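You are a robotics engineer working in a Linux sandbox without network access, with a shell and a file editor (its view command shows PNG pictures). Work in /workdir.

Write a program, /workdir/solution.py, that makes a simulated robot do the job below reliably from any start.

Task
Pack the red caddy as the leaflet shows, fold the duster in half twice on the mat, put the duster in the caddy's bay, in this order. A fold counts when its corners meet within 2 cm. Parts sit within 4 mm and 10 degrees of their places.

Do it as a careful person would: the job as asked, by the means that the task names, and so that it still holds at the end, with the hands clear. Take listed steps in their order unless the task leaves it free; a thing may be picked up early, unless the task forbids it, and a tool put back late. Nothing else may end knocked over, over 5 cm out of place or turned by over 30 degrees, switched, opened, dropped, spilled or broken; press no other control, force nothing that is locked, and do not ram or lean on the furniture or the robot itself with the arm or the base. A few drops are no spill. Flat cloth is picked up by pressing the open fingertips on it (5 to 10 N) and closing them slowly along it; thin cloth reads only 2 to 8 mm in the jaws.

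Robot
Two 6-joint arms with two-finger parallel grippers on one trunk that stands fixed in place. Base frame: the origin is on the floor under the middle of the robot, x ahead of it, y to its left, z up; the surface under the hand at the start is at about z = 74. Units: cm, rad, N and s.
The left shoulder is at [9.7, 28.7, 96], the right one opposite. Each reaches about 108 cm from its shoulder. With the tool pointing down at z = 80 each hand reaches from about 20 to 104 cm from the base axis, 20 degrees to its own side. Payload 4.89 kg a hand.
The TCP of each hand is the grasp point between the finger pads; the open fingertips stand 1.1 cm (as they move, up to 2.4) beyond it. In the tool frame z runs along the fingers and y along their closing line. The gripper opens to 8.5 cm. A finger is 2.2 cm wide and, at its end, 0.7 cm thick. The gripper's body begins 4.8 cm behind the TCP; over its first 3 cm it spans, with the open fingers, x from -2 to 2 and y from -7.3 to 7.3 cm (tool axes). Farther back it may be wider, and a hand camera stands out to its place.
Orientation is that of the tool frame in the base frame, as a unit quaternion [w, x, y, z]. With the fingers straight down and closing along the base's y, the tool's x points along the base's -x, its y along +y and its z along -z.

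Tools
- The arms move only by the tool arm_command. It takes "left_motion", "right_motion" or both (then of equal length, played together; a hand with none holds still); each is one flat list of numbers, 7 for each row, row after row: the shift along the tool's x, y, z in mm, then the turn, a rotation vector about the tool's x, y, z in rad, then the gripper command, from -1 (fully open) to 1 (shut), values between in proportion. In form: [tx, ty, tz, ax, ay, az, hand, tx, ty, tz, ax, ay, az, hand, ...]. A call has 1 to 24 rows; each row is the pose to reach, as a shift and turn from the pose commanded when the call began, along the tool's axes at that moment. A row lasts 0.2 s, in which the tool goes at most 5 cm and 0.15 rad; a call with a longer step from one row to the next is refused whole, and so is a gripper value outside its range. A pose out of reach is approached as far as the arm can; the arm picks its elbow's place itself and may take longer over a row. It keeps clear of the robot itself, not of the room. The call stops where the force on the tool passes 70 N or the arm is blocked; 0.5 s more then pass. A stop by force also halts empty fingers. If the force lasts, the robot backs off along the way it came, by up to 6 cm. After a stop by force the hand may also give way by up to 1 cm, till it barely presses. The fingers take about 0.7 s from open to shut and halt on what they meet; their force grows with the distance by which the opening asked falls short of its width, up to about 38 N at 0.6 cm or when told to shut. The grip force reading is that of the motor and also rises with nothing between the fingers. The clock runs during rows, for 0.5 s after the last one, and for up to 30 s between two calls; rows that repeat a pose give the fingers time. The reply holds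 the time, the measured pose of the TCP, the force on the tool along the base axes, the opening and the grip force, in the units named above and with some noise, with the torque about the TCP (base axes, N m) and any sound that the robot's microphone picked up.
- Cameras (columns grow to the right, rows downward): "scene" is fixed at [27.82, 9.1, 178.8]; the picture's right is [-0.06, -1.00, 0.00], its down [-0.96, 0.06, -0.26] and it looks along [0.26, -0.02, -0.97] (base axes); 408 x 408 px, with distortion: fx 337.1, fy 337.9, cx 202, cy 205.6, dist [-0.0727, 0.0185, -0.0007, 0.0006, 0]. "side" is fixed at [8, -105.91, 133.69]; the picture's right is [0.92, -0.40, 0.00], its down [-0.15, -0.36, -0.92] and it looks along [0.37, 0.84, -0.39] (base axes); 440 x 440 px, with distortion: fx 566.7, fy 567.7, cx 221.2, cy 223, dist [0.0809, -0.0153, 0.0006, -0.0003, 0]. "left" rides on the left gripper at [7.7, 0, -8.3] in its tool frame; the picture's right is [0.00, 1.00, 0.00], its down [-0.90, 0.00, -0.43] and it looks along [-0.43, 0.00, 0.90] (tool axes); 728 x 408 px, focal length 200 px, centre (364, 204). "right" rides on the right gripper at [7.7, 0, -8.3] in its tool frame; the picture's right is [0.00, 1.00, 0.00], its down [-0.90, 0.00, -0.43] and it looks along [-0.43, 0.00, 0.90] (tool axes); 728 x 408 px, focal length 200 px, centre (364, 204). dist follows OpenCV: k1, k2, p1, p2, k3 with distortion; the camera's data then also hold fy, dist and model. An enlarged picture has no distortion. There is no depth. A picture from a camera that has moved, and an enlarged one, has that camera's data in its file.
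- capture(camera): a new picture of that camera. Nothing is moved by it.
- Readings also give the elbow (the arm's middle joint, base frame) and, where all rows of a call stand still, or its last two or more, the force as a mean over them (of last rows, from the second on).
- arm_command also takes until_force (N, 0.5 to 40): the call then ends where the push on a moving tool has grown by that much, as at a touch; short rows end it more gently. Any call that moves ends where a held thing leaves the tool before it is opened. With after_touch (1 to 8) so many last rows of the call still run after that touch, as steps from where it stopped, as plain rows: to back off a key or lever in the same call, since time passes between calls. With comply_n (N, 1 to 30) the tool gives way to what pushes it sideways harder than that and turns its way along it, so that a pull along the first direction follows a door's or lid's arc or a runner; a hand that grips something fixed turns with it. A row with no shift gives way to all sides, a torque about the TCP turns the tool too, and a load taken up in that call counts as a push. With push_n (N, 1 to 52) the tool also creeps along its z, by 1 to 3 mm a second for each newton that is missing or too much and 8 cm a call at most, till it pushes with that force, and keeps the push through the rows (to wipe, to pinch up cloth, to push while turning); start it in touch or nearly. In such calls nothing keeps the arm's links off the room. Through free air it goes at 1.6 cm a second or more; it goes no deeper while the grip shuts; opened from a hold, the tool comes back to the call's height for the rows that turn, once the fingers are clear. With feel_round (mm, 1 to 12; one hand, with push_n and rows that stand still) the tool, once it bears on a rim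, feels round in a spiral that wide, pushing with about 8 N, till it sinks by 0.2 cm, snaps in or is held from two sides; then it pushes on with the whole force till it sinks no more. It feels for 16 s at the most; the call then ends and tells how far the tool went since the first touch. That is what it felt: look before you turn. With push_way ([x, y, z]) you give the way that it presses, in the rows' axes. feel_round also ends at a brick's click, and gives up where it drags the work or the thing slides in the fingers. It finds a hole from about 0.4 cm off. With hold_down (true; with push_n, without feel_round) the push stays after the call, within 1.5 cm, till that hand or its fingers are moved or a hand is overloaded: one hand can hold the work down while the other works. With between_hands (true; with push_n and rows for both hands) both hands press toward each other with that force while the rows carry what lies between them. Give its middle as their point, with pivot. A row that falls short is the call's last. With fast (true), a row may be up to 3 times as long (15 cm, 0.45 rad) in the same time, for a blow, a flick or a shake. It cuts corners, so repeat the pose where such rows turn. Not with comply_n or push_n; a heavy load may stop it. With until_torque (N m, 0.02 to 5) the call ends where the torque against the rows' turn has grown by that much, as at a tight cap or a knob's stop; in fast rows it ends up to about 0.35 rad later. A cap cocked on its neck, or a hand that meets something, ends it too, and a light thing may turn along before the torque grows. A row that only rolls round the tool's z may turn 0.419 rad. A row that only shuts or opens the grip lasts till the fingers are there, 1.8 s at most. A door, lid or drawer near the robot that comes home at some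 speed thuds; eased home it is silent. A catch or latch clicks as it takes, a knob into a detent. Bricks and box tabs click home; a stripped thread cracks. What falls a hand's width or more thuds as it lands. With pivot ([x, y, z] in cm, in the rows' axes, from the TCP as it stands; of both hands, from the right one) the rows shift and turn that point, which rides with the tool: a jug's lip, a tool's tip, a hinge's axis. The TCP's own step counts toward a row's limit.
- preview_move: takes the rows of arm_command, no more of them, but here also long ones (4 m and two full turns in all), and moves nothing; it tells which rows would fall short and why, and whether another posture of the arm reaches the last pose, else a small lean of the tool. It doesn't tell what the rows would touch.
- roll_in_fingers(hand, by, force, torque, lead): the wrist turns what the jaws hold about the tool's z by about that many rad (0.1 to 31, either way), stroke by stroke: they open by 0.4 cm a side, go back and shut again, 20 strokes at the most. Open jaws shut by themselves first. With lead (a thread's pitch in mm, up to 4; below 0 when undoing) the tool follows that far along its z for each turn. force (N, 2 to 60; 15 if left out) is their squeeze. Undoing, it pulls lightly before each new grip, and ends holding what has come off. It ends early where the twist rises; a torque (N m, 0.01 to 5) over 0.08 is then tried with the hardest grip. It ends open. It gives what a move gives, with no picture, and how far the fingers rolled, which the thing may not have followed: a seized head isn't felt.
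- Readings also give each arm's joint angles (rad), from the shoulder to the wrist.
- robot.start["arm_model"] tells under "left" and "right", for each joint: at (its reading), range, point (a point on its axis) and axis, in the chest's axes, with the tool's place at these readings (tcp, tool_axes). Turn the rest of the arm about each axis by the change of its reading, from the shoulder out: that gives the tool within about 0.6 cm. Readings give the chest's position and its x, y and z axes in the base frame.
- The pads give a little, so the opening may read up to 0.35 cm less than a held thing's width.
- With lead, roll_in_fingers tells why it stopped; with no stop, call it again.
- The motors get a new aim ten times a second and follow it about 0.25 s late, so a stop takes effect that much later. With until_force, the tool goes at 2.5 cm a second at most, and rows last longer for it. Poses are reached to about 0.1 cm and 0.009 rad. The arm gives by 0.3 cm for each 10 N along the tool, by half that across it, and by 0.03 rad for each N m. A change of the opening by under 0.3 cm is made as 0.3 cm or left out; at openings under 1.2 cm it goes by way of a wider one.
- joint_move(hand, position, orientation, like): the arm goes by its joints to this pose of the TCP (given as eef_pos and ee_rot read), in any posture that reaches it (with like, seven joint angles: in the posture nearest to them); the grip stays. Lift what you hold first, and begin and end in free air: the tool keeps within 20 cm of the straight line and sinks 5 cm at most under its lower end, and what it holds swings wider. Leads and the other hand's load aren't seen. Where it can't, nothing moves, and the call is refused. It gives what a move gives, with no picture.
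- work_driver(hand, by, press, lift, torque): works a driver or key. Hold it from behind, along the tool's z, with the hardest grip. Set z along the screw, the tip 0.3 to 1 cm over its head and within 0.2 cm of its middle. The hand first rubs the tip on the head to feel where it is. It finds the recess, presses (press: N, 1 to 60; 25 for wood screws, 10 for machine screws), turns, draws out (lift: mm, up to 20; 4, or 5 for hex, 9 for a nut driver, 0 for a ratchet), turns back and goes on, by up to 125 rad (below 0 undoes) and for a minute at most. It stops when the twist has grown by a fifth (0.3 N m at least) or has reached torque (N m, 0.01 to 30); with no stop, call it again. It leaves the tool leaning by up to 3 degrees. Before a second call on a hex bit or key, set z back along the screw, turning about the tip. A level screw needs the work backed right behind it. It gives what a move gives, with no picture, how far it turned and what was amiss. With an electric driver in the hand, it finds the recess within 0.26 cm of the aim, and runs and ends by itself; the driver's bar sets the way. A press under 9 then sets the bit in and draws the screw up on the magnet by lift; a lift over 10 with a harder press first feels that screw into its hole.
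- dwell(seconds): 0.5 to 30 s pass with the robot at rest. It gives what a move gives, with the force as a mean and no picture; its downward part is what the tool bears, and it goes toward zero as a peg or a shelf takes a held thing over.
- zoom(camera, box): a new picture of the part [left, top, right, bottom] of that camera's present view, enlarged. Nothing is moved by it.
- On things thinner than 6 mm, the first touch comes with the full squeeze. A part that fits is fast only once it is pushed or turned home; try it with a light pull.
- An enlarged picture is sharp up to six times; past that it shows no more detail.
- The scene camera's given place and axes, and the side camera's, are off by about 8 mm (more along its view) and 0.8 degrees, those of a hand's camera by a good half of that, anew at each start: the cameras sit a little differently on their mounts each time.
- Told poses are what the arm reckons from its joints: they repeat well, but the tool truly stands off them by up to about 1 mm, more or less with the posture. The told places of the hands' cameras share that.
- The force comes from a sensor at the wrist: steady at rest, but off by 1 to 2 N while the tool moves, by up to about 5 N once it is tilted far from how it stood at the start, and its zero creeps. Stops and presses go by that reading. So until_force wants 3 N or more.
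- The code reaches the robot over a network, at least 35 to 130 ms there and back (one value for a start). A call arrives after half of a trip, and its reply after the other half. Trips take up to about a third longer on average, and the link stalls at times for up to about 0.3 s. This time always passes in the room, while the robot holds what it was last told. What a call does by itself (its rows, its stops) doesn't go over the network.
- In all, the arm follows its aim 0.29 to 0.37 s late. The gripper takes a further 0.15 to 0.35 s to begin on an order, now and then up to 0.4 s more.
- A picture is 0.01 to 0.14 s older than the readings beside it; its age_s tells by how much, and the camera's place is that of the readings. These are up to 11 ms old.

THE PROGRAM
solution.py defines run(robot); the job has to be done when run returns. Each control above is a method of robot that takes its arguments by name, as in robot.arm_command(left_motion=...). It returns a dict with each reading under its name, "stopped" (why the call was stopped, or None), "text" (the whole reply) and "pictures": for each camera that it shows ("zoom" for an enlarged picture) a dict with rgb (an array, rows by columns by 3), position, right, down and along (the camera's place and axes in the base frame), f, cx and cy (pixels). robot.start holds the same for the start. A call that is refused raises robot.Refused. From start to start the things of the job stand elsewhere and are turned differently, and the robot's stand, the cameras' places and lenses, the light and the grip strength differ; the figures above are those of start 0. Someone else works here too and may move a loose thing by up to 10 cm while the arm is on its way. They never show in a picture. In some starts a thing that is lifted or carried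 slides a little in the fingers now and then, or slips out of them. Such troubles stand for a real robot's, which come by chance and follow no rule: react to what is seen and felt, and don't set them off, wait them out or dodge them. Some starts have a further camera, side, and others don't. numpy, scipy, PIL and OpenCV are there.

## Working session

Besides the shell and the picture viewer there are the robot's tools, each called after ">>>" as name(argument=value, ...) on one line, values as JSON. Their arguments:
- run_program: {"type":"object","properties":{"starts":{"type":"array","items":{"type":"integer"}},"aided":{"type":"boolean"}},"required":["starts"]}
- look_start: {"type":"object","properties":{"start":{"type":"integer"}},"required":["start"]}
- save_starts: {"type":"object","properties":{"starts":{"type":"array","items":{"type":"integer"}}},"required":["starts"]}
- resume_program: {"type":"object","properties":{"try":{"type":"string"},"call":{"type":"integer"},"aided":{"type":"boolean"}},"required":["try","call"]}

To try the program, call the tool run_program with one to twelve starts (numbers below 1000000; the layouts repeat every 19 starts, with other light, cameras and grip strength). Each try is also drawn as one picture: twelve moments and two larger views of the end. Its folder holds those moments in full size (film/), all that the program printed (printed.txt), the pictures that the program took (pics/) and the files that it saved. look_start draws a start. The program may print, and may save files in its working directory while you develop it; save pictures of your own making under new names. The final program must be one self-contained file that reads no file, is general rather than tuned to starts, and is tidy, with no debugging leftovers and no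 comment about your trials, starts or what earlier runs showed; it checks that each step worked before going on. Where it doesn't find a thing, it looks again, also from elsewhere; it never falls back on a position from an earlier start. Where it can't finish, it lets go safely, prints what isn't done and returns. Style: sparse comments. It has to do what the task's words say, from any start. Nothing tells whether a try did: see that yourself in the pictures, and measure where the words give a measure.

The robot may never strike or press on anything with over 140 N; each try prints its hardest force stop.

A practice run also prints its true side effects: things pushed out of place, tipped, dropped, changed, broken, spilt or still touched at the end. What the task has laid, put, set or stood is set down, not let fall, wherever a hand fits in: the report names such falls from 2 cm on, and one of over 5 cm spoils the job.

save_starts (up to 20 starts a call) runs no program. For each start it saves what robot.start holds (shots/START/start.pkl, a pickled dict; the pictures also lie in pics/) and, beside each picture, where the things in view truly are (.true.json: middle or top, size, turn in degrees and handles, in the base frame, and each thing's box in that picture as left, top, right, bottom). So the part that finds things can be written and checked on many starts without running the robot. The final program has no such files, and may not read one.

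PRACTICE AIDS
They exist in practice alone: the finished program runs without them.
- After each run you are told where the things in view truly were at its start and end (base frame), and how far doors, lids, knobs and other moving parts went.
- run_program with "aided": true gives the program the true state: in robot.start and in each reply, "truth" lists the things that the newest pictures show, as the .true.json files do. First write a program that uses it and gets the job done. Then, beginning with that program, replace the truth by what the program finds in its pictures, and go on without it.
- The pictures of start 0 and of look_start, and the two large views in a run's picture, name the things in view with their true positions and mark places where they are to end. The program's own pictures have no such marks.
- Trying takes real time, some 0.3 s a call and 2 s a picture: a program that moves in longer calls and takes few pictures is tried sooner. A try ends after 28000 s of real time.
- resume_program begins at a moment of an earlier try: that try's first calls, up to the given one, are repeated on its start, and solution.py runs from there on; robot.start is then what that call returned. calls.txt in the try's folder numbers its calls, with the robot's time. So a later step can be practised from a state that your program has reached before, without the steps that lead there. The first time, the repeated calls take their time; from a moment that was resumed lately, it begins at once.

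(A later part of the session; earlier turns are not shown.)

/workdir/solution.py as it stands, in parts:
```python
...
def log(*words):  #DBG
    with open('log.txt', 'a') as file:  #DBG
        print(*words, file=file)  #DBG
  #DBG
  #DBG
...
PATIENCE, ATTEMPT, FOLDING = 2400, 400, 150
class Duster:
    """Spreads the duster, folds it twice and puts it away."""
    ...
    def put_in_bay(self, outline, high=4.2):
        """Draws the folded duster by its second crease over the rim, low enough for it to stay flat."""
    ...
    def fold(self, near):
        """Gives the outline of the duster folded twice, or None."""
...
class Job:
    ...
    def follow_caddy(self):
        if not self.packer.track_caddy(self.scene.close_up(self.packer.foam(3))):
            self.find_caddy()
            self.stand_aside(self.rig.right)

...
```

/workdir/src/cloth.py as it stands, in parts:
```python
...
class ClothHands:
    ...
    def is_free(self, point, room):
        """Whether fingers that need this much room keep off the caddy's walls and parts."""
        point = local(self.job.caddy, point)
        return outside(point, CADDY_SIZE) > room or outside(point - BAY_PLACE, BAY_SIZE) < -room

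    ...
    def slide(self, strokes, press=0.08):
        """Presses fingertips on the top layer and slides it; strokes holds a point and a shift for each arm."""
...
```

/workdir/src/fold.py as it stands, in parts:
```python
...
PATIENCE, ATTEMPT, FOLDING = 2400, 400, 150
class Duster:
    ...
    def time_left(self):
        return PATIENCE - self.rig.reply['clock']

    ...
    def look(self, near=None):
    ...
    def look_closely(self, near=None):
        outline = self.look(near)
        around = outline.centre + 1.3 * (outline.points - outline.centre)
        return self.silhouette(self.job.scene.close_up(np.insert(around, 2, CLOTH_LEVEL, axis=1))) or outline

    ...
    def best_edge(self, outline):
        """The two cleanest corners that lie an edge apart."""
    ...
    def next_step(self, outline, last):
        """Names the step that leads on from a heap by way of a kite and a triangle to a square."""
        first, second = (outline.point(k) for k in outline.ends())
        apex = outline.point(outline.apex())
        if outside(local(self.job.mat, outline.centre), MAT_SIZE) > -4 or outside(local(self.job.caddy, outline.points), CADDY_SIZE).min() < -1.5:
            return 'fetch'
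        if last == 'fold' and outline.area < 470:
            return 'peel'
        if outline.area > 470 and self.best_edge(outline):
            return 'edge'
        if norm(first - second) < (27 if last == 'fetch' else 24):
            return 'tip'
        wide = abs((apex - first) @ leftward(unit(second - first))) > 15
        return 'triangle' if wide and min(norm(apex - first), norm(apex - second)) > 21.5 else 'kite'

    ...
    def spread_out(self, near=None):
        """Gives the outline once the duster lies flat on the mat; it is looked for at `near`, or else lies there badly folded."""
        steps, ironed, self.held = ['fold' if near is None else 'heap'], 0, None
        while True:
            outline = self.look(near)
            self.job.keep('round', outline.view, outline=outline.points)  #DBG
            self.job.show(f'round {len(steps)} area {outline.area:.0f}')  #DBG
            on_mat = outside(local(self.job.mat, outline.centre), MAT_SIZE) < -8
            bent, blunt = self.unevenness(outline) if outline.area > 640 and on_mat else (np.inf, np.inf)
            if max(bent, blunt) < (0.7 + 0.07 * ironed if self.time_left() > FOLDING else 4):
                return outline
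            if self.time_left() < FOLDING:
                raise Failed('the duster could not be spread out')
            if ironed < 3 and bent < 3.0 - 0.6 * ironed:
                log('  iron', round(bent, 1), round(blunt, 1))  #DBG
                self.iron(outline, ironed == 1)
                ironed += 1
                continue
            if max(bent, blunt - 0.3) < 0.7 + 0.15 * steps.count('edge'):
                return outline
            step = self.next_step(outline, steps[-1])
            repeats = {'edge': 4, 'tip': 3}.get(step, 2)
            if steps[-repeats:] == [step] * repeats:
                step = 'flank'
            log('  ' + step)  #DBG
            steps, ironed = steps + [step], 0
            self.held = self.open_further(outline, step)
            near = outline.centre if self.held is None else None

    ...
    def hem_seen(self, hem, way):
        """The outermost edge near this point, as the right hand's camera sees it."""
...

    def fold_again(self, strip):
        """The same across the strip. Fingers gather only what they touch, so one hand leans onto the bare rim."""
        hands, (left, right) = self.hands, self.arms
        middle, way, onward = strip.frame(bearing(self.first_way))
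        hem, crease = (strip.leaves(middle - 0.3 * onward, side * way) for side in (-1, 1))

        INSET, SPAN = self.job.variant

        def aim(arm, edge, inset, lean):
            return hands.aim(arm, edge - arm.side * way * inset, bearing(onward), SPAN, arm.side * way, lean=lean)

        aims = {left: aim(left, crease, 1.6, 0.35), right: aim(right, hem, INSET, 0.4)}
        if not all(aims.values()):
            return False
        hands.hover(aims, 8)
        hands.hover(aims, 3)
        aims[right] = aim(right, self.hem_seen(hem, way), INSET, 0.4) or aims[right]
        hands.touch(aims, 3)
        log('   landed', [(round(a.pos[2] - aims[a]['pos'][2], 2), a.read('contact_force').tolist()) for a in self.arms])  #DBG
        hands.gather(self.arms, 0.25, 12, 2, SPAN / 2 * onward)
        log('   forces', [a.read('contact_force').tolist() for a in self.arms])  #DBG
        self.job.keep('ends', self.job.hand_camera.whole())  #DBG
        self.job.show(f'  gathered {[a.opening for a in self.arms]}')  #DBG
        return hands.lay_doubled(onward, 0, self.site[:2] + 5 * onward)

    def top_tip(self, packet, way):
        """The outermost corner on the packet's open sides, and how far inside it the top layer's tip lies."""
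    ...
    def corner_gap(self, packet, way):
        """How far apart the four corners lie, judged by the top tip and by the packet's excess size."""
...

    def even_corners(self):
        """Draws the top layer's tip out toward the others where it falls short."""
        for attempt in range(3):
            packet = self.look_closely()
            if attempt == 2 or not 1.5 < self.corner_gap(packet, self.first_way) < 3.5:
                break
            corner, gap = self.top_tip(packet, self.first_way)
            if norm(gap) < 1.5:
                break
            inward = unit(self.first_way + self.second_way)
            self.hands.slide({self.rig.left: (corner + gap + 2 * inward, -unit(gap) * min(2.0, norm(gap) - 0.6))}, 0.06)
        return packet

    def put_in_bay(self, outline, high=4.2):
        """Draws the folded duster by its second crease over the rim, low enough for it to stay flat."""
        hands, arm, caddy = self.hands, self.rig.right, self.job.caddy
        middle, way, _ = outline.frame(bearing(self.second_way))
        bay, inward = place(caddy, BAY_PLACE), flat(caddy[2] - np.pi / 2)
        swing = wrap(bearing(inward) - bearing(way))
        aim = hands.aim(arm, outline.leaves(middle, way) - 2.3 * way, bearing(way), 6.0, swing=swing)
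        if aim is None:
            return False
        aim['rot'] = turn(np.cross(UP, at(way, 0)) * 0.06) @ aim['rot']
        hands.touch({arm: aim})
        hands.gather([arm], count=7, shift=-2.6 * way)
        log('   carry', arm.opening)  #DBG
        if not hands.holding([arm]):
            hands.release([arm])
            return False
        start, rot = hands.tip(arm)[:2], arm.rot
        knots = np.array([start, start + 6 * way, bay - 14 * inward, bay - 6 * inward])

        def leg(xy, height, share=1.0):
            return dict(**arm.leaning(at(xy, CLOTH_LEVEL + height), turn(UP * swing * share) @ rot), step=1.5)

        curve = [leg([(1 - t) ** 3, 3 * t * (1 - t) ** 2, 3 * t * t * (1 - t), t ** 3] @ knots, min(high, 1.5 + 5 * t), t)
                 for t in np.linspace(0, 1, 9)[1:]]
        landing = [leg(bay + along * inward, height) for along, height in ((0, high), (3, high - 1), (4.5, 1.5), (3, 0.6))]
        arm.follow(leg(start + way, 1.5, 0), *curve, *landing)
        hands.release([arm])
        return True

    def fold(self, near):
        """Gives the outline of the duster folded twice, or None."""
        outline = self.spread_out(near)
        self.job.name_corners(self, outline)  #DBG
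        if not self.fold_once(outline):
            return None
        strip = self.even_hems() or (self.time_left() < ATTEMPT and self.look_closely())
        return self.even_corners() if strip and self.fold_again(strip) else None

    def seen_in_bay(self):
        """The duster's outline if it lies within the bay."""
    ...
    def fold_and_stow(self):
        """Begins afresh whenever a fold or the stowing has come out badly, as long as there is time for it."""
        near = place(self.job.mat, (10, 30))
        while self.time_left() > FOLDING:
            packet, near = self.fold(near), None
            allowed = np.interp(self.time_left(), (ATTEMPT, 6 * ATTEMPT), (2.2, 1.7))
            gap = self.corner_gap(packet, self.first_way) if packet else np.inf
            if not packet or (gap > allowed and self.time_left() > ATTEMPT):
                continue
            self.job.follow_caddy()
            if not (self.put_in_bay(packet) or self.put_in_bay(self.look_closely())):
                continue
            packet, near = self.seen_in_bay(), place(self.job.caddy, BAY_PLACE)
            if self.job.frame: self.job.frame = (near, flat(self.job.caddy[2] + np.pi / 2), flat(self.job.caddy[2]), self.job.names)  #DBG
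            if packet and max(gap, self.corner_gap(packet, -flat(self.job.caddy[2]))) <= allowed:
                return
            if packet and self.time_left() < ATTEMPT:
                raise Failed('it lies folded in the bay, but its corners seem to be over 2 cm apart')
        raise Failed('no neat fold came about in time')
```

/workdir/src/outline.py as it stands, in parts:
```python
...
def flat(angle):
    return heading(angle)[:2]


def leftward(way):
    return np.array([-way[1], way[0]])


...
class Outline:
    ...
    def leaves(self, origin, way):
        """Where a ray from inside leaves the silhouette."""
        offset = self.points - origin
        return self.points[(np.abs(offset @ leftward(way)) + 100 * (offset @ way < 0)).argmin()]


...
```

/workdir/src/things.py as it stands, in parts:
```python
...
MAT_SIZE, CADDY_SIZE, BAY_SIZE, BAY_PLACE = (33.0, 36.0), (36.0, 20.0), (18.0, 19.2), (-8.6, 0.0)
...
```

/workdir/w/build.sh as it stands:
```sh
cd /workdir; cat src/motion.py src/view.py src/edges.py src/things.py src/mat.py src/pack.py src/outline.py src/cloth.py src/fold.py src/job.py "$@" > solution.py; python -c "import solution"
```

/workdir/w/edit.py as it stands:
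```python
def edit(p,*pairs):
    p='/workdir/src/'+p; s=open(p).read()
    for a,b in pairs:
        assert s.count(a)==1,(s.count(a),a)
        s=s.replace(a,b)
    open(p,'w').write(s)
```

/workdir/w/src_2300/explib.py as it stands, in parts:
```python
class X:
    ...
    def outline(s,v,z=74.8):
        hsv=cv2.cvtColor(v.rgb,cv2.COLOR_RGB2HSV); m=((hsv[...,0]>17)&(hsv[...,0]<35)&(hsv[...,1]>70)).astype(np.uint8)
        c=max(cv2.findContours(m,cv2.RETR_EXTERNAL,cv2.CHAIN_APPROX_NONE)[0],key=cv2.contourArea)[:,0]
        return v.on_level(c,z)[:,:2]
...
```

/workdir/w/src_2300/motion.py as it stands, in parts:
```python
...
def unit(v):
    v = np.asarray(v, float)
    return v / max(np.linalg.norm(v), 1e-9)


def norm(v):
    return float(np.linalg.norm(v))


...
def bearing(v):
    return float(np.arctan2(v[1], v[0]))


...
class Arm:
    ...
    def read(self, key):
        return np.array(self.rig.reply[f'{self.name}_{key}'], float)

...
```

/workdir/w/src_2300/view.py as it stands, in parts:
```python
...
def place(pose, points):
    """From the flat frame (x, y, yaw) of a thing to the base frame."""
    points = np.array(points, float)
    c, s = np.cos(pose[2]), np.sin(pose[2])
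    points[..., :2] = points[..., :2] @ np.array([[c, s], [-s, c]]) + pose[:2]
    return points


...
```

```bash
cd /workdir; cat > w/e129.py <<'EOF'
exec(open('/workdir/w/edit.py').read())
edit('fold.py',
("""        hem, crease = (strip.leaves(middle - 0.3 * onward, side * way) for side in (-1, 1))

        INSET, SPAN = self.job.variant

        def aim(arm, edge, inset, lean):
            return hands.aim(arm, edge - arm.side * way * inset, bearing(onward), SPAN, arm.side * way, lean=lean)

        aims = {left: aim(left, crease, 1.6, 0.35), right: aim(right, hem, INSET, 0.4)}
""", """        hem, crease = strip.leaves(middle, -way), strip.leaves(middle - 0.2 * onward, way)

        def aim(arm, edge, inset, lean):
            return hands.aim(arm, edge - arm.side * way * inset, bearing(onward), span, arm.side * way, lean=lean)

        aims = {left: aim(left, crease, 1.6, 0.35), right: aim(right, hem, 1.1, 0.4)}
"""),
("def fold_again(self, strip):", "def fold_again(self, strip, span=5.2):"),
("self.hem_seen(hem, way), INSET, 0.4)", "self.hem_seen(hem, way), 1.1, 0.4)"),
("SPAN / 2 * onward", "span / 2 * onward"),
("shift=-2.6 * way", "shift=-3.0 * way"),
("""    def even_corners(self):
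        \"\"\"Draws the top layer's tip out toward the others where it falls short.\"\"\"
        for attempt in range(3):
            packet = self.look_closely()
            if attempt == 2 or not 1.5 < self.corner_gap(packet, self.first_way) < 3.5:
                break
            corner, gap = self.top_tip(packet, self.first_way)
            if norm(gap) < 1.5:
                break
            inward = unit(self.first_way + self.second_way)
            self.hands.slide({self.rig.left: (corner + gap + 2 * inward, -unit(gap) * min(2.0, norm(gap) - 0.6))}, 0.06)
        return packet
""", """    def even_corners(self, look, way, arm):
        \"\"\"Draws the top layer's tip out toward the others where it falls short; gives the outline that `look` then finds.\"\"\"
        for attempt in range(3):
            packet = look()
            if attempt == 2 or not packet or not 1.5 < self.corner_gap(packet, way) < 3.5:
                break
            corner, gap = self.top_tip(packet, way)
            point, shift = corner + gap + 2 * unit(way + leftward(way)), -unit(gap) * min(2.0, norm(gap) - 0.6)
            if norm(gap) < 1.5 or not self.hands.is_free(point + shift, 1.8):
                break
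            self.hands.slide({arm: (point, shift)}, 0.06)
        return packet
"""),
("return self.even_corners() if strip", "return self.even_corners(self.look_closely, self.first_way, self.rig.left) if strip"),
("allowed = np.interp(self.time_left(), (ATTEMPT, 6 * ATTEMPT), (2.2, 1.7))", "allowed = np.interp(self.time_left(), (ATTEMPT, 3 * ATTEMPT, 9 * ATTEMPT), (2.2, 1.9, 1.6))"),
("""            packet, near = self.seen_in_bay(), place(self.job.caddy, BAY_PLACE)
""", """            way = -flat(self.job.caddy[2])
            packet, near = self.even_corners(self.seen_in_bay, way, self.rig.right), place(self.job.caddy, BAY_PLACE)
"""),
("self.corner_gap(packet, -flat(self.job.caddy[2]))) <= allowed", "self.corner_gap(packet, way)) <= allowed"),
("""        if outline.area > 470 and self.best_edge(outline):
""", """        if last == 'kite' and outline.area < 270:
            return 'flank'
        if outline.area > 470 and self.best_edge(outline):
"""),
)
EOF
python3 w/e129.py; grep -n "70 N\|stopped\|force" runs/128_start125/calls.txt | grep -v until_force | head; tail -25 runs/128_start125/printed.txt | cut -c1-220; cat src/job.py; grep -n "kite" -A6 runs/12[2-8]_start*/printed.txt | grep "round\|kite" | cut -c1-110 | awk '{$1=$1};1' | sed 's/runs\///; s/\/printed.txt//' | head -120
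```

```text
class Job:
    def __init__(self, robot):
        self.rig = Rig(robot)
        self.scene, self.hand_camera = Camera(self.rig, 'scene'), Camera(self.rig, 'right', self.rig.right)
        self.caddy = self.mat = None
        self.packer = Packer(self)

    def stand_aside(self, arm):
        high = arm.within_reach(at(arm.pos, max(arm.pos[2], 104)), arm.rot)
        arm.follow(dict(pos=at(arm.pos + 0.3 * (high - arm.pos), max(arm.pos[2], 92))), dict(pos=high),
                   dict(pos=[36, arm.side * 60, 106], rot=tool_down(0)))

    def sightings(self):
        """Pictures of the table, the cheapest first."""
        if self.caddy is not None:
            self.packer.look_from_above(self.caddy, 28)
        yield self.hand_camera.whole()
        yield self.scene.whole()
        self.stand_aside(self.rig.right)
        yield self.scene.whole()
        for spot in ((55, -30), (75, -30), (60, 0)):
            self.rig.right.move([*spot, 108], tool_down(0), hold=1)
            yield self.hand_camera.whole()

    def find_caddy(self):
        for view in self.sightings():
            caddy = spot_caddy(view)
            if caddy is None:
                continue
            self.packer.look_from_above(caddy, 28, caddy[2])
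            caddy = spot_caddy(self.hand_camera.whole())
            if caddy is not None:
                return self.packer.caddy_is_at(caddy)
        raise Failed('the caddy was not found')

    def follow_caddy(self):
        if not self.packer.track_caddy(self.scene.close_up(self.packer.foam(3))):
            self.find_caddy()
            self.stand_aside(self.rig.right)

    def find_mat(self):
        for aside in (28, 0, -28):
            self.packer.look_from_above(place(self.caddy, (0, aside)), 32, width=0.0)
            self.mat = spot_mat(self.hand_camera.whole(), self.caddy)
            if self.mat is not None:
                return
        raise Failed('the mat was not found')

    def pack_caddy(self):
        self.find_caddy()
        home = self.caddy
        self.packer.slide_caddy(self.packer.nearest_workplace())
        self.packer.calibrate()
        self.find_mat()
        log('mat', self.mat, 'home', home)  #DBG
        self.packer.pack_all()
        self.packer.slide_caddy(home)

    def true_scene_camera(self):
        """Makes the scene camera agree with the hand's camera on where the mat lies."""
        for _ in range(3):
            self.stand_aside(self.rig.right)
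            fix = calibrate_on_mat(self.scene.close_up(place(self.mat, block((0, 0), (22, 24), TABLE, TABLE + 2))).picture, self.mat)
            log('PACKED', self.rig.reply['clock'], 'FIX', self.hand_camera.fix.round(3).tolist(), fix)  #DBG
            if fix is not None and norm(fix / FIX_SPREAD) < 7:
                self.scene.fix = fix
                return
            self.find_mat()
        raise Failed('the scene camera does not show the mat')

    def stow_duster(self):
        self.true_scene_camera()
        Duster(self).fold_and_stow()

    def withdraw(self):
        """Sets down whatever a hand still holds and takes both hands away."""
        if self.packer.grip:
            self.packer.set_down()
        for arm in (self.rig.left, self.rig.right):
            if arm.width == 0 and arm.opening > EMPTY:
                arm.move(at(arm.pos, TABLE + 6), step=1, until_force=4)
                arm.move(width=3.0)
            self.stand_aside(arm)

    def truth(self):  #DBG
        return {t['name']: t for t in self.rig.reply.get('truth', [])}  #DBG

    def note(self, tag, part):  #DBG
        t = self.truth().get(part.name)  #DBG
        log(part.name[:8], tag, 't', self.rig.reply['clock'], 'w', self.rig.right.opening, f'lean {tilt(self.rig.right.rot):.2f}', part.pos.round(2), *([(t['centre'] - part.pos).round(2), t['yaw'], t['tilt']] if t else []))  #DBG


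def run(robot):
    job = Job(robot)
    steps = [('packing the caddy', job.pack_caddy), ('folding the duster and putting it in the bay', job.stow_duster)]
    try:
        job.stand_aside(job.rig.left)
        while steps:
            steps[0][1]()
            del steps[0]
    except (Failed, robot.Refused) as trouble:
        print(f'Not done: {"; ".join(name for name, _ in steps)} ({trouble}).')
    job.withdraw()
```

```bash
cd /workdir; ls runs/128_start125 | head -30; cat src/dbg.py | head -40; cat w/dg.py | head -30
```

```text
calls.txt
film
film.png
log.txt
pics
printed.txt
rec.pkl
solution.py


import pickle
def _truth(s): return {t['name']: t for t in s.rig.reply.get('truth', [])}
def _corners(s):
    d=_truth(s).get('duster'); return np.array(d['own_corners'],float) if d else None
def _spread(s):
    c=_corners(s)
    if c is None: return None
    return np.sort(np.linalg.norm(c[:,None]-c,axis=2)[np.triu_indices(4,1)]).round(1).tolist()
def _show(s,tag):
    d=_truth(s).get('duster') or {}
    c=_corners(s); f=getattr(s,'frame',None)
    if c is None or f is None: return log(tag,'t',s.rig.reply['clock'],d.get('own_corners'),d.get('lies_open'),_spread(s))
    o,a,b,names=f
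    log(tag,f"t{s.rig.reply['clock']:.0f}",' '.join(f"{names[i]}({(c[i,:2]-o)@a:.1f},{(c[i,:2]-o)@b:.1f},{c[i,2]-74.5:.1f})" for i in sorted(range(4),key=lambda i:names[i])),_spread(s)[-1] if _spread(s)[-1]<12 else _spread(s)[:2])
def _rel(s,a):
    c=_corners(s)
    if c is None: return ''
    d=c-(a.read('eef_pos')+a.rot[:,2]*2.4)
    return [(i,(a.rot.T@d[i]).round(1).tolist()) for i in range(4) if norm(d[i])<5]
REC=[]
def _keep(s,tag,view,**more):
    pic={k:v for k,v in view.picture.items() if k!='rgb'}
    pic['png']=cv2.imencode('.png',view.rgb)[1]
    REC.append(dict(tag=tag,pic=pic,origin=view.origin,axes=view.axes,c=_corners(s),t=s.rig.reply['clock'],mat=s.mat,caddy=s.caddy,**more))
    pickle.dump(REC,open('rec.pkl','wb'))
Job.corners,Job.spread,Job.show,Job.rel,Job.keep=_corners,_spread,_show,_rel,_keep
def from_truth(robot):
    job=Job(robot); job.scene.whole(); T=_truth(job)
    job.mat=np.r_[T['mat']['top'][:2],np.radians(T['mat']['yaw']+90)]
    c=T['breakdown caddy']; job.caddy=np.r_[c['centre'][:2],np.radians(c['yaw']+90)]
    for a in (job.rig.left,job.rig.right): a.width=a.opening
    return job

def name_corners(job,way):
    """T/B by height within each pair; a = leading end in fold 2."""
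    c=job.corners(); on=np.array([-way[1],way[0]]); order=np.argsort(c[:,:2]@on); names={}
    for end,pair in (('b',order[:2]),('a',order[2:])):
        lo,hi=sorted(pair,key=lambda i:c[i,2]); names[lo]='B'+end; names[hi]='T'+end
import glob,re,sys
for d in sorted(glob.glob('runs/'+sys.argv[1]+'_*'),key=lambda s:int(s.split('start')[1])):
    out=[]; on=False
    for l in open(d+'/log.txt'):
        if l.startswith('VARIANT'): out.append(l[28:40].strip())
        if l.startswith('PACKED'): on=True; out.append('P'+l.split()[1])
        if not on: continue
        if m:=re.match(r'round \d+ area (\d+)',l): out.append(m[1])
        elif m:=re.match(r'  (fetch|tip|kite|triangle|edge|flank|peel)\b',l): out.append(m[1][:4])
        elif m:=re.match(r'  iron (\S+) (\S+)',l): out.append(f'i({m[1]},{m[2]})')
        elif m:=re.match(r'   pinch \w+ (\S+) w (\S+)',l): out.append('x' if float(m[2])<0.125 else '')
        elif 'LOST' in l: out.append('LOST')
        elif l.startswith('FLAT'): out.append('FLAT@'+l.split()[-1])
        elif 'STRIP bad' in l: out.append('Sbad')
        elif m:=re.match(r'  PACKET (\d+) gap (\S+) excess (\S+)(.*)',l): s=f'[g{m[2]} e{m[3]} T{m[4].split()[-1] if m[4].strip() else ""}]'; out.append(s if out[-1]!=s else '')
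        elif 'in bay' in l: out.append('BAY')
    print(d.split('start')[1],' '.join(o for o in out if o))
```

```bash
cd /workdir; tail -22 runs/128_start125/log.txt | cut -c1-200; grep -n -i "stop" runs/128_start125/calls.txt | grep -v "until" | cut -c1-250 | tail -5; for r in 122 123 124 125 126 127 128; do python3 w/dg.py $r 2>/dev/null; done | grep -o "[0-9]* kite x* *x* *[0-9]* [a-z]* x* *x* *[0-9]*" | awk '{$1=$1};1' | sort -k3 -n | head -70; grep -n "def log" -A5 src/motion.py
```

```text
   pinch left 4.2 w 0.25 [(2, [1.8, -0.0, 0.0])]
   taut 24.3 way -1 [0.25, 0.2]
round 13 area 709 t 1047.3 [[69.0, -5.2, 75.0], [65.3, 19.5, 75.9], [41.9, 20.7, 74.4], [42.2, -5.8, 75.5]] 0.9 [23.5, 25.0, 26.5, 26.8, 34.3, 37.5]
   sides [27.5 26.7 24.7 28.2] gaps [2.6 0.3 1.3 0.4] 0.3 skew 2.3
FLAT ['Ta', 'Tb', 'Bb', 'Ba'] [25.  23.4 26.5 26.8] diag 37.5 34.3 z [ 0.4  1.3 -0.2  0.9] t 1047.3
   ridge [0.25, 0.95]
   hang t1075 Ba(-13.3,13.3,4.7) Bb(12.4,16.1,1.3) Ta(-13.6,16.0,5.6) Tb(11.5,16.4,7.2) [2.8, 6.0]
   laid [0.25, 0.95] t1082 Ba(-14.6,4.9,0.4) Bb(12.4,8.5,0.3) Ta(-13.3,4.2,1.0) Tb(11.4,2.1,1.6) [1.6, 6.6]
  STRIP 403 bare [-0.5  0.  -5.1] t1089 Ba(-14.7,4.9,0.3) Bb(12.4,8.5,0.3) Ta(-13.4,4.3,0.9) Tb(11.5,2.2,1.6) [1.5, 6.5]
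  STRIP 448 bare [ -1.5  -6.8 -13.2] t1104 Ba(-14.6,4.8,0.3) Bb(12.5,8.4,0.4) Ta(-10.0,5.2,0.9) Tb(14.3,-3.2,1.3) [4.7, 11.8]
  STRIP 457 bare [ -2.8 -11.6 -17. ] t1125 Ba(-14.6,4.4,0.2) Bb(12.5,8.4,0.4) Ta(-7.9,3.4,0.5) Tb(15.6,-6.4,1.3) [6.7, 15.1]
  STRIP bad 418 t1148 Ba(-12.6,-1.6,0.1) Bb(12.2,8.5,0.3) Ta(-4.4,-1.6,0.9) Tb(16.6,-9.3,1.4) [8.3, 18.4]
   landed [(np.float64(0.25), [1.7, -1.4, -0.6]), (np.float64(0.15), [0.7, 0.3, 1.9])]
   forces [[5.1, 1.1, 5.2], [3.8, 2.2, 4.9]]
  gathered [0.39, 0.25] t1172 Ba(-12.6,-0.7,0.2) Bb(8.5,8.5,0.4) Ta(-4.5,-1.4,0.8) Tb(10.8,-8.3,2.9) [8.2, 16.4]
   ridge [0.39, 0.25]
   hang t1177 Ba(6.7,10.2,5.8) Bb(12.6,8.7,2.7) Ta(10.1,5.1,12.1) Tb(17.8,-2.6,8.0) [6.8, 8.8]
   laid [0.2, 0.25] t1184 Ba(-3.0,10.8,1.2) Bb(0.9,9.3,0.6) Ta(-6.1,2.2,1.3) Tb(1.4,-5.0,2.0) [4.2, 9.1]
   caddy [-0.002  0.002 -0.   ] 0.52
   carry 0.45
   caddy [ 0.001  0.002 -0.   ] 0.46
  in bay 1.4854998074178276
227 kite x 399 tria 730
kite 370 tria x x 561
kite 530 edge 748
276 kite 212 fetc 254
315 kite 234 fetc 286
221 kite 236 kite 238
290 kite 236 fetc 338
277 kite 246 kite 256
296 kite 257 kite 248
277 kite 280 kite 266
260 kite 284 kite 275
328 kite 297 kite 347
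297 kite 308 kite 331
253 kite 311 tria 553
303 kite 311 kite 294
252 kite 312 tria 749
348 kite 315 tria x 633
406 kite 317 kite 292
354 kite 318 tria 603
227 kite 320 kite 331
263 kite 329 fetc 304
267 kite 329 tria 589
266 kite 332 tria 710
288 kite 339 kite 318
322 kite 341 tria x 652
320 kite 342 tria 755
271 kite 344 tria x 575
322 kite 346 tria x 558
342 kite 346 tria 746
273 kite 347 tria 762
316 kite 347 kite 373
330 kite 349 tria x x 689
379 kite 349 tria x x 634
294 kite 356 tria x 376
318 kite 358 tria 761
341 kite 364 tria 755
347 kite 364 kite 323
301 kite 366 tria x 692
301 kite 367 tria x x 616
319 kite 369 kite 346
353 kite 369 kite 355
274 kite 372 tria 668
351 kite 372 tria 750
422 kite 374 tria 767
257 kite 379 kite 291
392 kite 379 tria 758
360 kite 380 tria 761
351 kite 384 tria 755
233 kite 385 tria x 630
379 kite 389 tria x 383
427 kite 393 tria x x
295 kite 403 tria 748
305 kite 408 tria 709
283 kite 422 tria x 746
328 kite 530 edge x 759
17:def log(*words):  #DBG
18-    with open('log.txt', 'a') as file:  #DBG
19-        print(*words, file=file)  #DBG
20-  #DBG
21-  #DBG
22-class Failed(Exception):
```

```bash
cd /workdir; for r in 118 119 120 121 122 123 124 125 126 127 128; do python3 w/dg.py $r 2>/dev/null; done | sed 's/ x//g' > /tmp/d.txt; echo "kite-kite:"; grep -oP "(?=(kite \d+ kite \d+ \w+ \d+ \w+ \d+))kite \d+ kite \d+ \w+ \d+ \w+ \d+" /tmp/d.txt; echo flank; grep -oP "\d+ flan \d+ \w+ \d+ \w+ \d+" /tmp/d.txt; echo tip;  grep -oP "\d+ tip \d+ \w+ \d+ \w+ \d+" /tmp/d.txt | head -30; grep -n "stop" runs/128_start125/calls.txt | head -3 | cut -c1-200; head -3 runs/128_start125/calls.txt | cut -c1-200
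```

```text
kite-kite:
kite 280 kite 266 flan 360 kite 380
kite 257 kite 248 flan 216 tip 303
kite 311 kite 294 flan 392 kite 379
kite 369 kite 355 tria 632 edge 671
kite 284 kite 275 flan 354 kite 318
kite 308 kite 331 flan 295 kite 403
kite 379 kite 291 flan 301 kite 367
kite 317 kite 292 flan 294 kite 356
kite 246 kite 256 fetc 252 tip 315
kite 364 kite 323 flan 322 kite 341
kite 339 kite 318 flan 221 kite 236
flank
266 flan 360 kite 380 tria 761
248 flan 216 tip 303 kite 311
294 flan 392 kite 379 tria 758
275 flan 354 kite 318 tria 603
331 flan 295 kite 403 tria 748
291 flan 301 kite 367 tria 616
292 flan 294 kite 356 tria 376
323 flan 322 kite 341 tria 652
318 flan 221 kite 236 kite 238
tip
227 tip 319 kite 369 kite 346
293 tip 207 tip 183 tip 277
181 tip 227 kite 320 kite 331
271 tip 296 kite 257 kite 248
216 tip 303 kite 311 kite 294
317 tip 257 kite 379 kite 291
195 tip 342 kite 346 tria 746
242 tip 379 kite 349 tria 634
165 tip 351 kite 372 tria 750
252 tip 315 kite 234 fetc 286
191 tip 347 kite 364 kite 323
179 tip 351 kite 384 tria 755
292 tip 288 kite 339 kite 318
148 tip 316 kite 347 kite 373
271 tip 273 kite 347 tria 762
205 tip 427 kite 393 tria 658
279 tip 276 kite 212 fetc 254
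304 tip 318 kite 358 tria 761
1 3.0 s arm_command
2 3.0 s capture
3 5.0 s arm_command
```

```bash
cd /workdir; cat > w/e129b.py <<'EOF'
exec(open('/workdir/w/edit.py').read())
edit('fold.py',
("""        if last == 'kite' and outline.area < 270:
            return 'flank'
""", ""),
("{'edge': 4, 'tip': 3}.get(step, 2)", "{'edge': 4, 'tip': 3, 'kite': 1}.get(step, 2)"),
)
EOF
python3 w/e129b.py; cat w/p.py; ls w/*lay* src/*lay*; tail -40 runs/128_start125/solution.py | cut -c1-200; cat w/fake.py | head -50
```

```text
PATIENCE=1180
Job.variant=(1.15,5.6)
def fold_and_stow(self):
    near = place(self.job.mat, (10, 30))
    while self.time_left() > FOLDING:
        packet, near = self.fold(near), None
        gap = self.corner_gap(packet, self.first_way) if packet else np.inf
        if gap > 3.2 and self.time_left() > ATTEMPT or not packet: continue
        self.job.follow_caddy()
        if not (self.put_in_bay(packet) or self.put_in_bay(self.look_closely())): continue
        packet, near = self.seen_in_bay(), place(self.job.caddy, BAY_PLACE)
        if self.job.frame: self.job.frame = (near, flat(self.job.caddy[2] + np.pi / 2), flat(self.job.caddy[2]), self.job.names)
        if packet: self.corner_gap(packet, -flat(self.job.caddy[2]))
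        self.job.frame=None
Duster.fold_and_stow=fold_and_stow
_run=run
def run(robot):
    k=layout_of(robot); Job.variant=((1.15,5.6),(1.1,4.8))[k%2]; log('VARIANT',Job.variant); _run(robot)
w/layouts.py
def stack_setup(robot,names={0:'Bb',1:'Tb',2:'Ta',3:'Ba'}):
    job=from_truth(robot); d=Duster(job); job.side=Camera(job.rig,'side')
    v=job.scene.close_up(place(job.mat,block((0,0),(22,22),74,76))); job.scene.fix=calibrate_on_mat([v.picture],job.mat)
    way=heading(job.mat[2]+0.75*np.pi)[:2]; on=np.array([-way[1],way[0]])
    job.ix={n:i for i,n in names.items()}
    job.frame=(job.mat[:2],-on,-way,names); job.show('start')
    return job,d,d.outline(View(v.picture,job.scene.fix)),way,on
def _name_corners(job,d,o):
    c=job.corners(); job.names=job.frame=None
    if c is None: return log('FLAT')
    l=local(np.r_[o.centre,d.site[2]],c); s=[norm(c[i,:2]-c[(i+1)%4,:2]) for i in range(4)]
    names={i:('T' if l[i,0]>0 else 'B')+('b' if l[i,1]>0 else 'a') for i in range(4)}
    if len(set(names.values()))<4: names=dict(enumerate(('Ta','Tb','Ba','Bb')))
    log('FLAT',list(names.values()),np.round(s,1),'diag %.1f %.1f'%(norm(c[0,:2]-c[2,:2]),norm(c[1,:2]-c[3,:2])),'z',(c[:,2]-74.6).round(1),'t',job.rig.reply['clock'])
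    job.names=names; job.frame=(d.site[:2],-d.second_way,-d.first_way,names)
Job.name_corners=_name_corners; Job.names=None
Job.frame=None; Job.until=1e9

LAYOUTS={0: [55.5, 7.5, 71.2, 39.6], 1: [54.1, -7.8, 71.8, 25.6], 2: [50.5, -2.5, 63.1, 28.6], 3: [70.5, -2.5, 78.6, 28.3], 4: [72.8, -15.6, 57.4, 15.4], 5: [60.5, 2.5, 76.6, 35.6], 6: [70.5, -7.5, 86
def layout_of(robot):
    T={t['name']:t for t in robot.start['truth']}; v=np.r_[T['mat']['top'][:2],T['duster']['centre'][:2]]
    return min(LAYOUTS,key=lambda k:norm(v-LAYOUTS[k]))
PATIENCE=1180
Job.variant=(1.15,5.6)
def fold_and_stow(self):
    near = place(self.job.mat, (10, 30))
    while self.time_left() > FOLDING:
        packet, near = self.fold(near), None
        gap = self.corner_gap(packet, self.first_way) if packet else np.inf
        if gap > 3.2 and self.time_left() > ATTEMPT or not packet: continue
        self.job.follow_caddy()
        if not (self.put_in_bay(packet) or self.put_in_bay(self.look_closely())): continue
        packet, near = self.seen_in_bay(), place(self.job.caddy, BAY_PLACE)
        if self.job.frame: self.job.frame = (near, flat(self.job.caddy[2] + np.pi / 2), flat(self.job.caddy[2]), self.job.names)
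        if packet: self.corner_gap(packet, -flat(self.job.caddy[2]))
        self.job.frame=None
Duster.fold_and_stow=fold_and_stow
_run=run
def run(robot):
    k=layout_of(robot); Job.variant=((1.15,5.6),(1.1,4.8))[k%2]; log('VARIANT',Job.variant); _run(robot)
# kinematic dry run of the cloth code on a recorded picture, to catch slips of the pen
import sys,pickle; sys.path.insert(0,'/workdir')
exec(open('/workdir/w/ds.py').read())
import solution as S, numpy as np, os
os.chdir('/tmp')
st=pickle.load(open('/workdir/shots/10/start.pkl','rb'))
class Robot:
    class Refused(Exception): pass
    def __init__(s): s.start=st; s.r=dict(st); s.n=0; s.view=None
    def arm_command(s,**k):
        s.r=dict(s.r); s.r['stopped']=None
        for h in ('left','right'):
            m=k.get(h+'_motion')
            if m is None: continue
            m=np.reshape(m,(-1,7)); assert len(m)<=24
            d=np.diff(np.vstack([np.zeros(7),m]),axis=0); lim=3 if k.get('fast') else 1
            assert np.linalg.norm(d[:,:3],axis=1).max()<=50*lim,d
            w,x,y,z=s.r[h+'_ee_rot']; R=S.Rotation.from_quat([x,y,z,w]).as_matrix()
            s.r[h+'_eef_pos']=np.array(s.r[h+'_eef_pos'])+R@m[-1,:3]/10
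            x,y,z,w=S.Rotation.from_matrix(R@S.turn(m[-1,3:6])).as_quat(); s.r[h+'_ee_rot']=[w,x,y,z]
            s.r[h+'_opening']=max(0.3,(1-m[-1,6])*4.25)
        s.r['clock']+=0.2*len(k.get('left_motion') or k.get('right_motion'))/7+0.6
        return s.r
    def capture(s,camera): return dict(pictures={camera:st['pictures'][camera]})
    def zoom(s,camera,box): return dict(pictures={'zoom':s.view.picture})
rb=Robot(); job=S.Job(rb)
fl=load('110_start48',['flat'])[0]; sp=load('112_start48',['strip'])[-1]; pk=load('112_start48',['packet'])[-1]
job.mat,job.caddy=fl['mat'],fl['caddy']
for p in S.PARTS: p.pos=job.packer.seat(p); p.rot=S.turn(S.UP*job.caddy[2])
job.packer.packed=list(S.PARTS)
job.stand_aside(job.rig.left); job.stand_aside(job.rig.right)
d=S.Duster(job); rb.view=fl['view']; o=d.look()
def T(tag,f):
    import time; t=time.time(); c=rb.r['clock']; r=f(); print(tag,r if not isinstance(r,S.Outline) else 'outline',f"sim {rb.r['clock']-c:.0f} cpu {time.time()-t:.1f}"); d.hands.park()
T('tri',lambda:d.open_further(o,'triangle')); T('next',lambda:d.next_step(o,'fold'))
T('iron',lambda:d.iron(o,False)); T('edge',lambda:d.open_further(o,'edge')); T('tip',lambda:d.open_further(o,'tip')); T('flank',lambda:d.open_further(o,'flank'))
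T('fold1',lambda:d.fold_once(o)); rb.view=sp['view']; T('hems',d.even_hems); s=d.look_closely(); T('fold2',lambda:d.fold_again(s))
rb.view=pk['view']; T('corners',d.even_corners); p=d.look_closely(); T('gap',lambda:d.corner_gap(p,d.first_way)); T('bay',lambda:d.put_in_bay(p)); T('next',lambda:d.next_step(p,'fold')); T('peel',lambda:d.open_further(p,'peel'))
job.packer.track_caddy=lambda v:True
T('seen',d.seen_in_bay); T('withdraw',job.withdraw)

rb.r['clock']=S.PATIENCE-300; rb.view=pk['view']
try: d.fold_and_stow()
except S.Failed as e: print('failed',e,rb.r['clock'])ls: cannot access 'src/*lay*': No such file or directory
```

```bash
cd /workdir; ls -d runs/128_* | sed 's/.*start//' | while read s; do echo -n "$s:$((s%19)) "; done; cat > w/p.py <<'EOF'
PATIENCE=1250
def fold_and_stow(self):
    near = place(self.job.mat, (10, 30))
    while self.time_left() > FOLDING:
        packet, near = self.fold(near), None
        gap = self.corner_gap(packet, self.first_way) if packet else np.inf
        if gap > 2.8 and self.time_left() > ATTEMPT or not packet: continue
        self.job.follow_caddy()
        if not (self.put_in_bay(packet) or self.put_in_bay(self.look_closely())): continue
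        way, near = -flat(self.job.caddy[2]), place(self.job.caddy, BAY_PLACE)
        if self.job.frame: self.job.frame = (near, flat(self.job.caddy[2] + np.pi / 2), flat(self.job.caddy[2]), self.job.names)
        log('TOBAY')
        packet = self.even_corners(self.seen_in_bay, way, self.rig.right)
        if packet: self.corner_gap(packet, way)
        self.job.frame=None
Duster.fold_and_stow=fold_and_stow
EOF
sed -i "s/T('corners',d.even_corners)/T('corners',lambda:d.even_corners(d.look_closely,d.first_way,job.rig.left))/" w/fake.py
sh w/build.sh src/dbg.py w/p.py; grep -n "variant" solution.py; timeout 100 python3 w/fake.py 2>&1 | tail -22
```

```text
116:2 118:4 119:5 122:8 123:9 124:10 125:11 127:13 128:14 129:15 130:16 131:17 tri [55.17324474  2.42228631] sim 49 cpu 0.1
next edge sim 0 cpu 0.0
iron None sim 21 cpu 0.1
edge [72.17319644  2.46280714] sim 38 cpu 0.2
tip [ 54.70423267 -10.57886855] sim 24 cpu 0.0
flank [ 54.70423267 -10.57886855] sim 21 cpu 0.0
fold1 True sim 27 cpu 0.0
hems outline sim 1 cpu 0.1
fold2 True sim 30 cpu 0.1
corners outline sim 1 cpu 0.2
gap 1.5670133589233712 sim 0 cpu 0.1
bay True sim 21 cpu 0.0
next peel sim 0 cpu 0.0
peel [ 54.70423267 -10.57886855] sim 20 cpu 0.0
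seen None sim 3 cpu 0.0
withdraw None sim 5 cpu 0.0
failed the duster could not be spread out 1118.2000000000007
```

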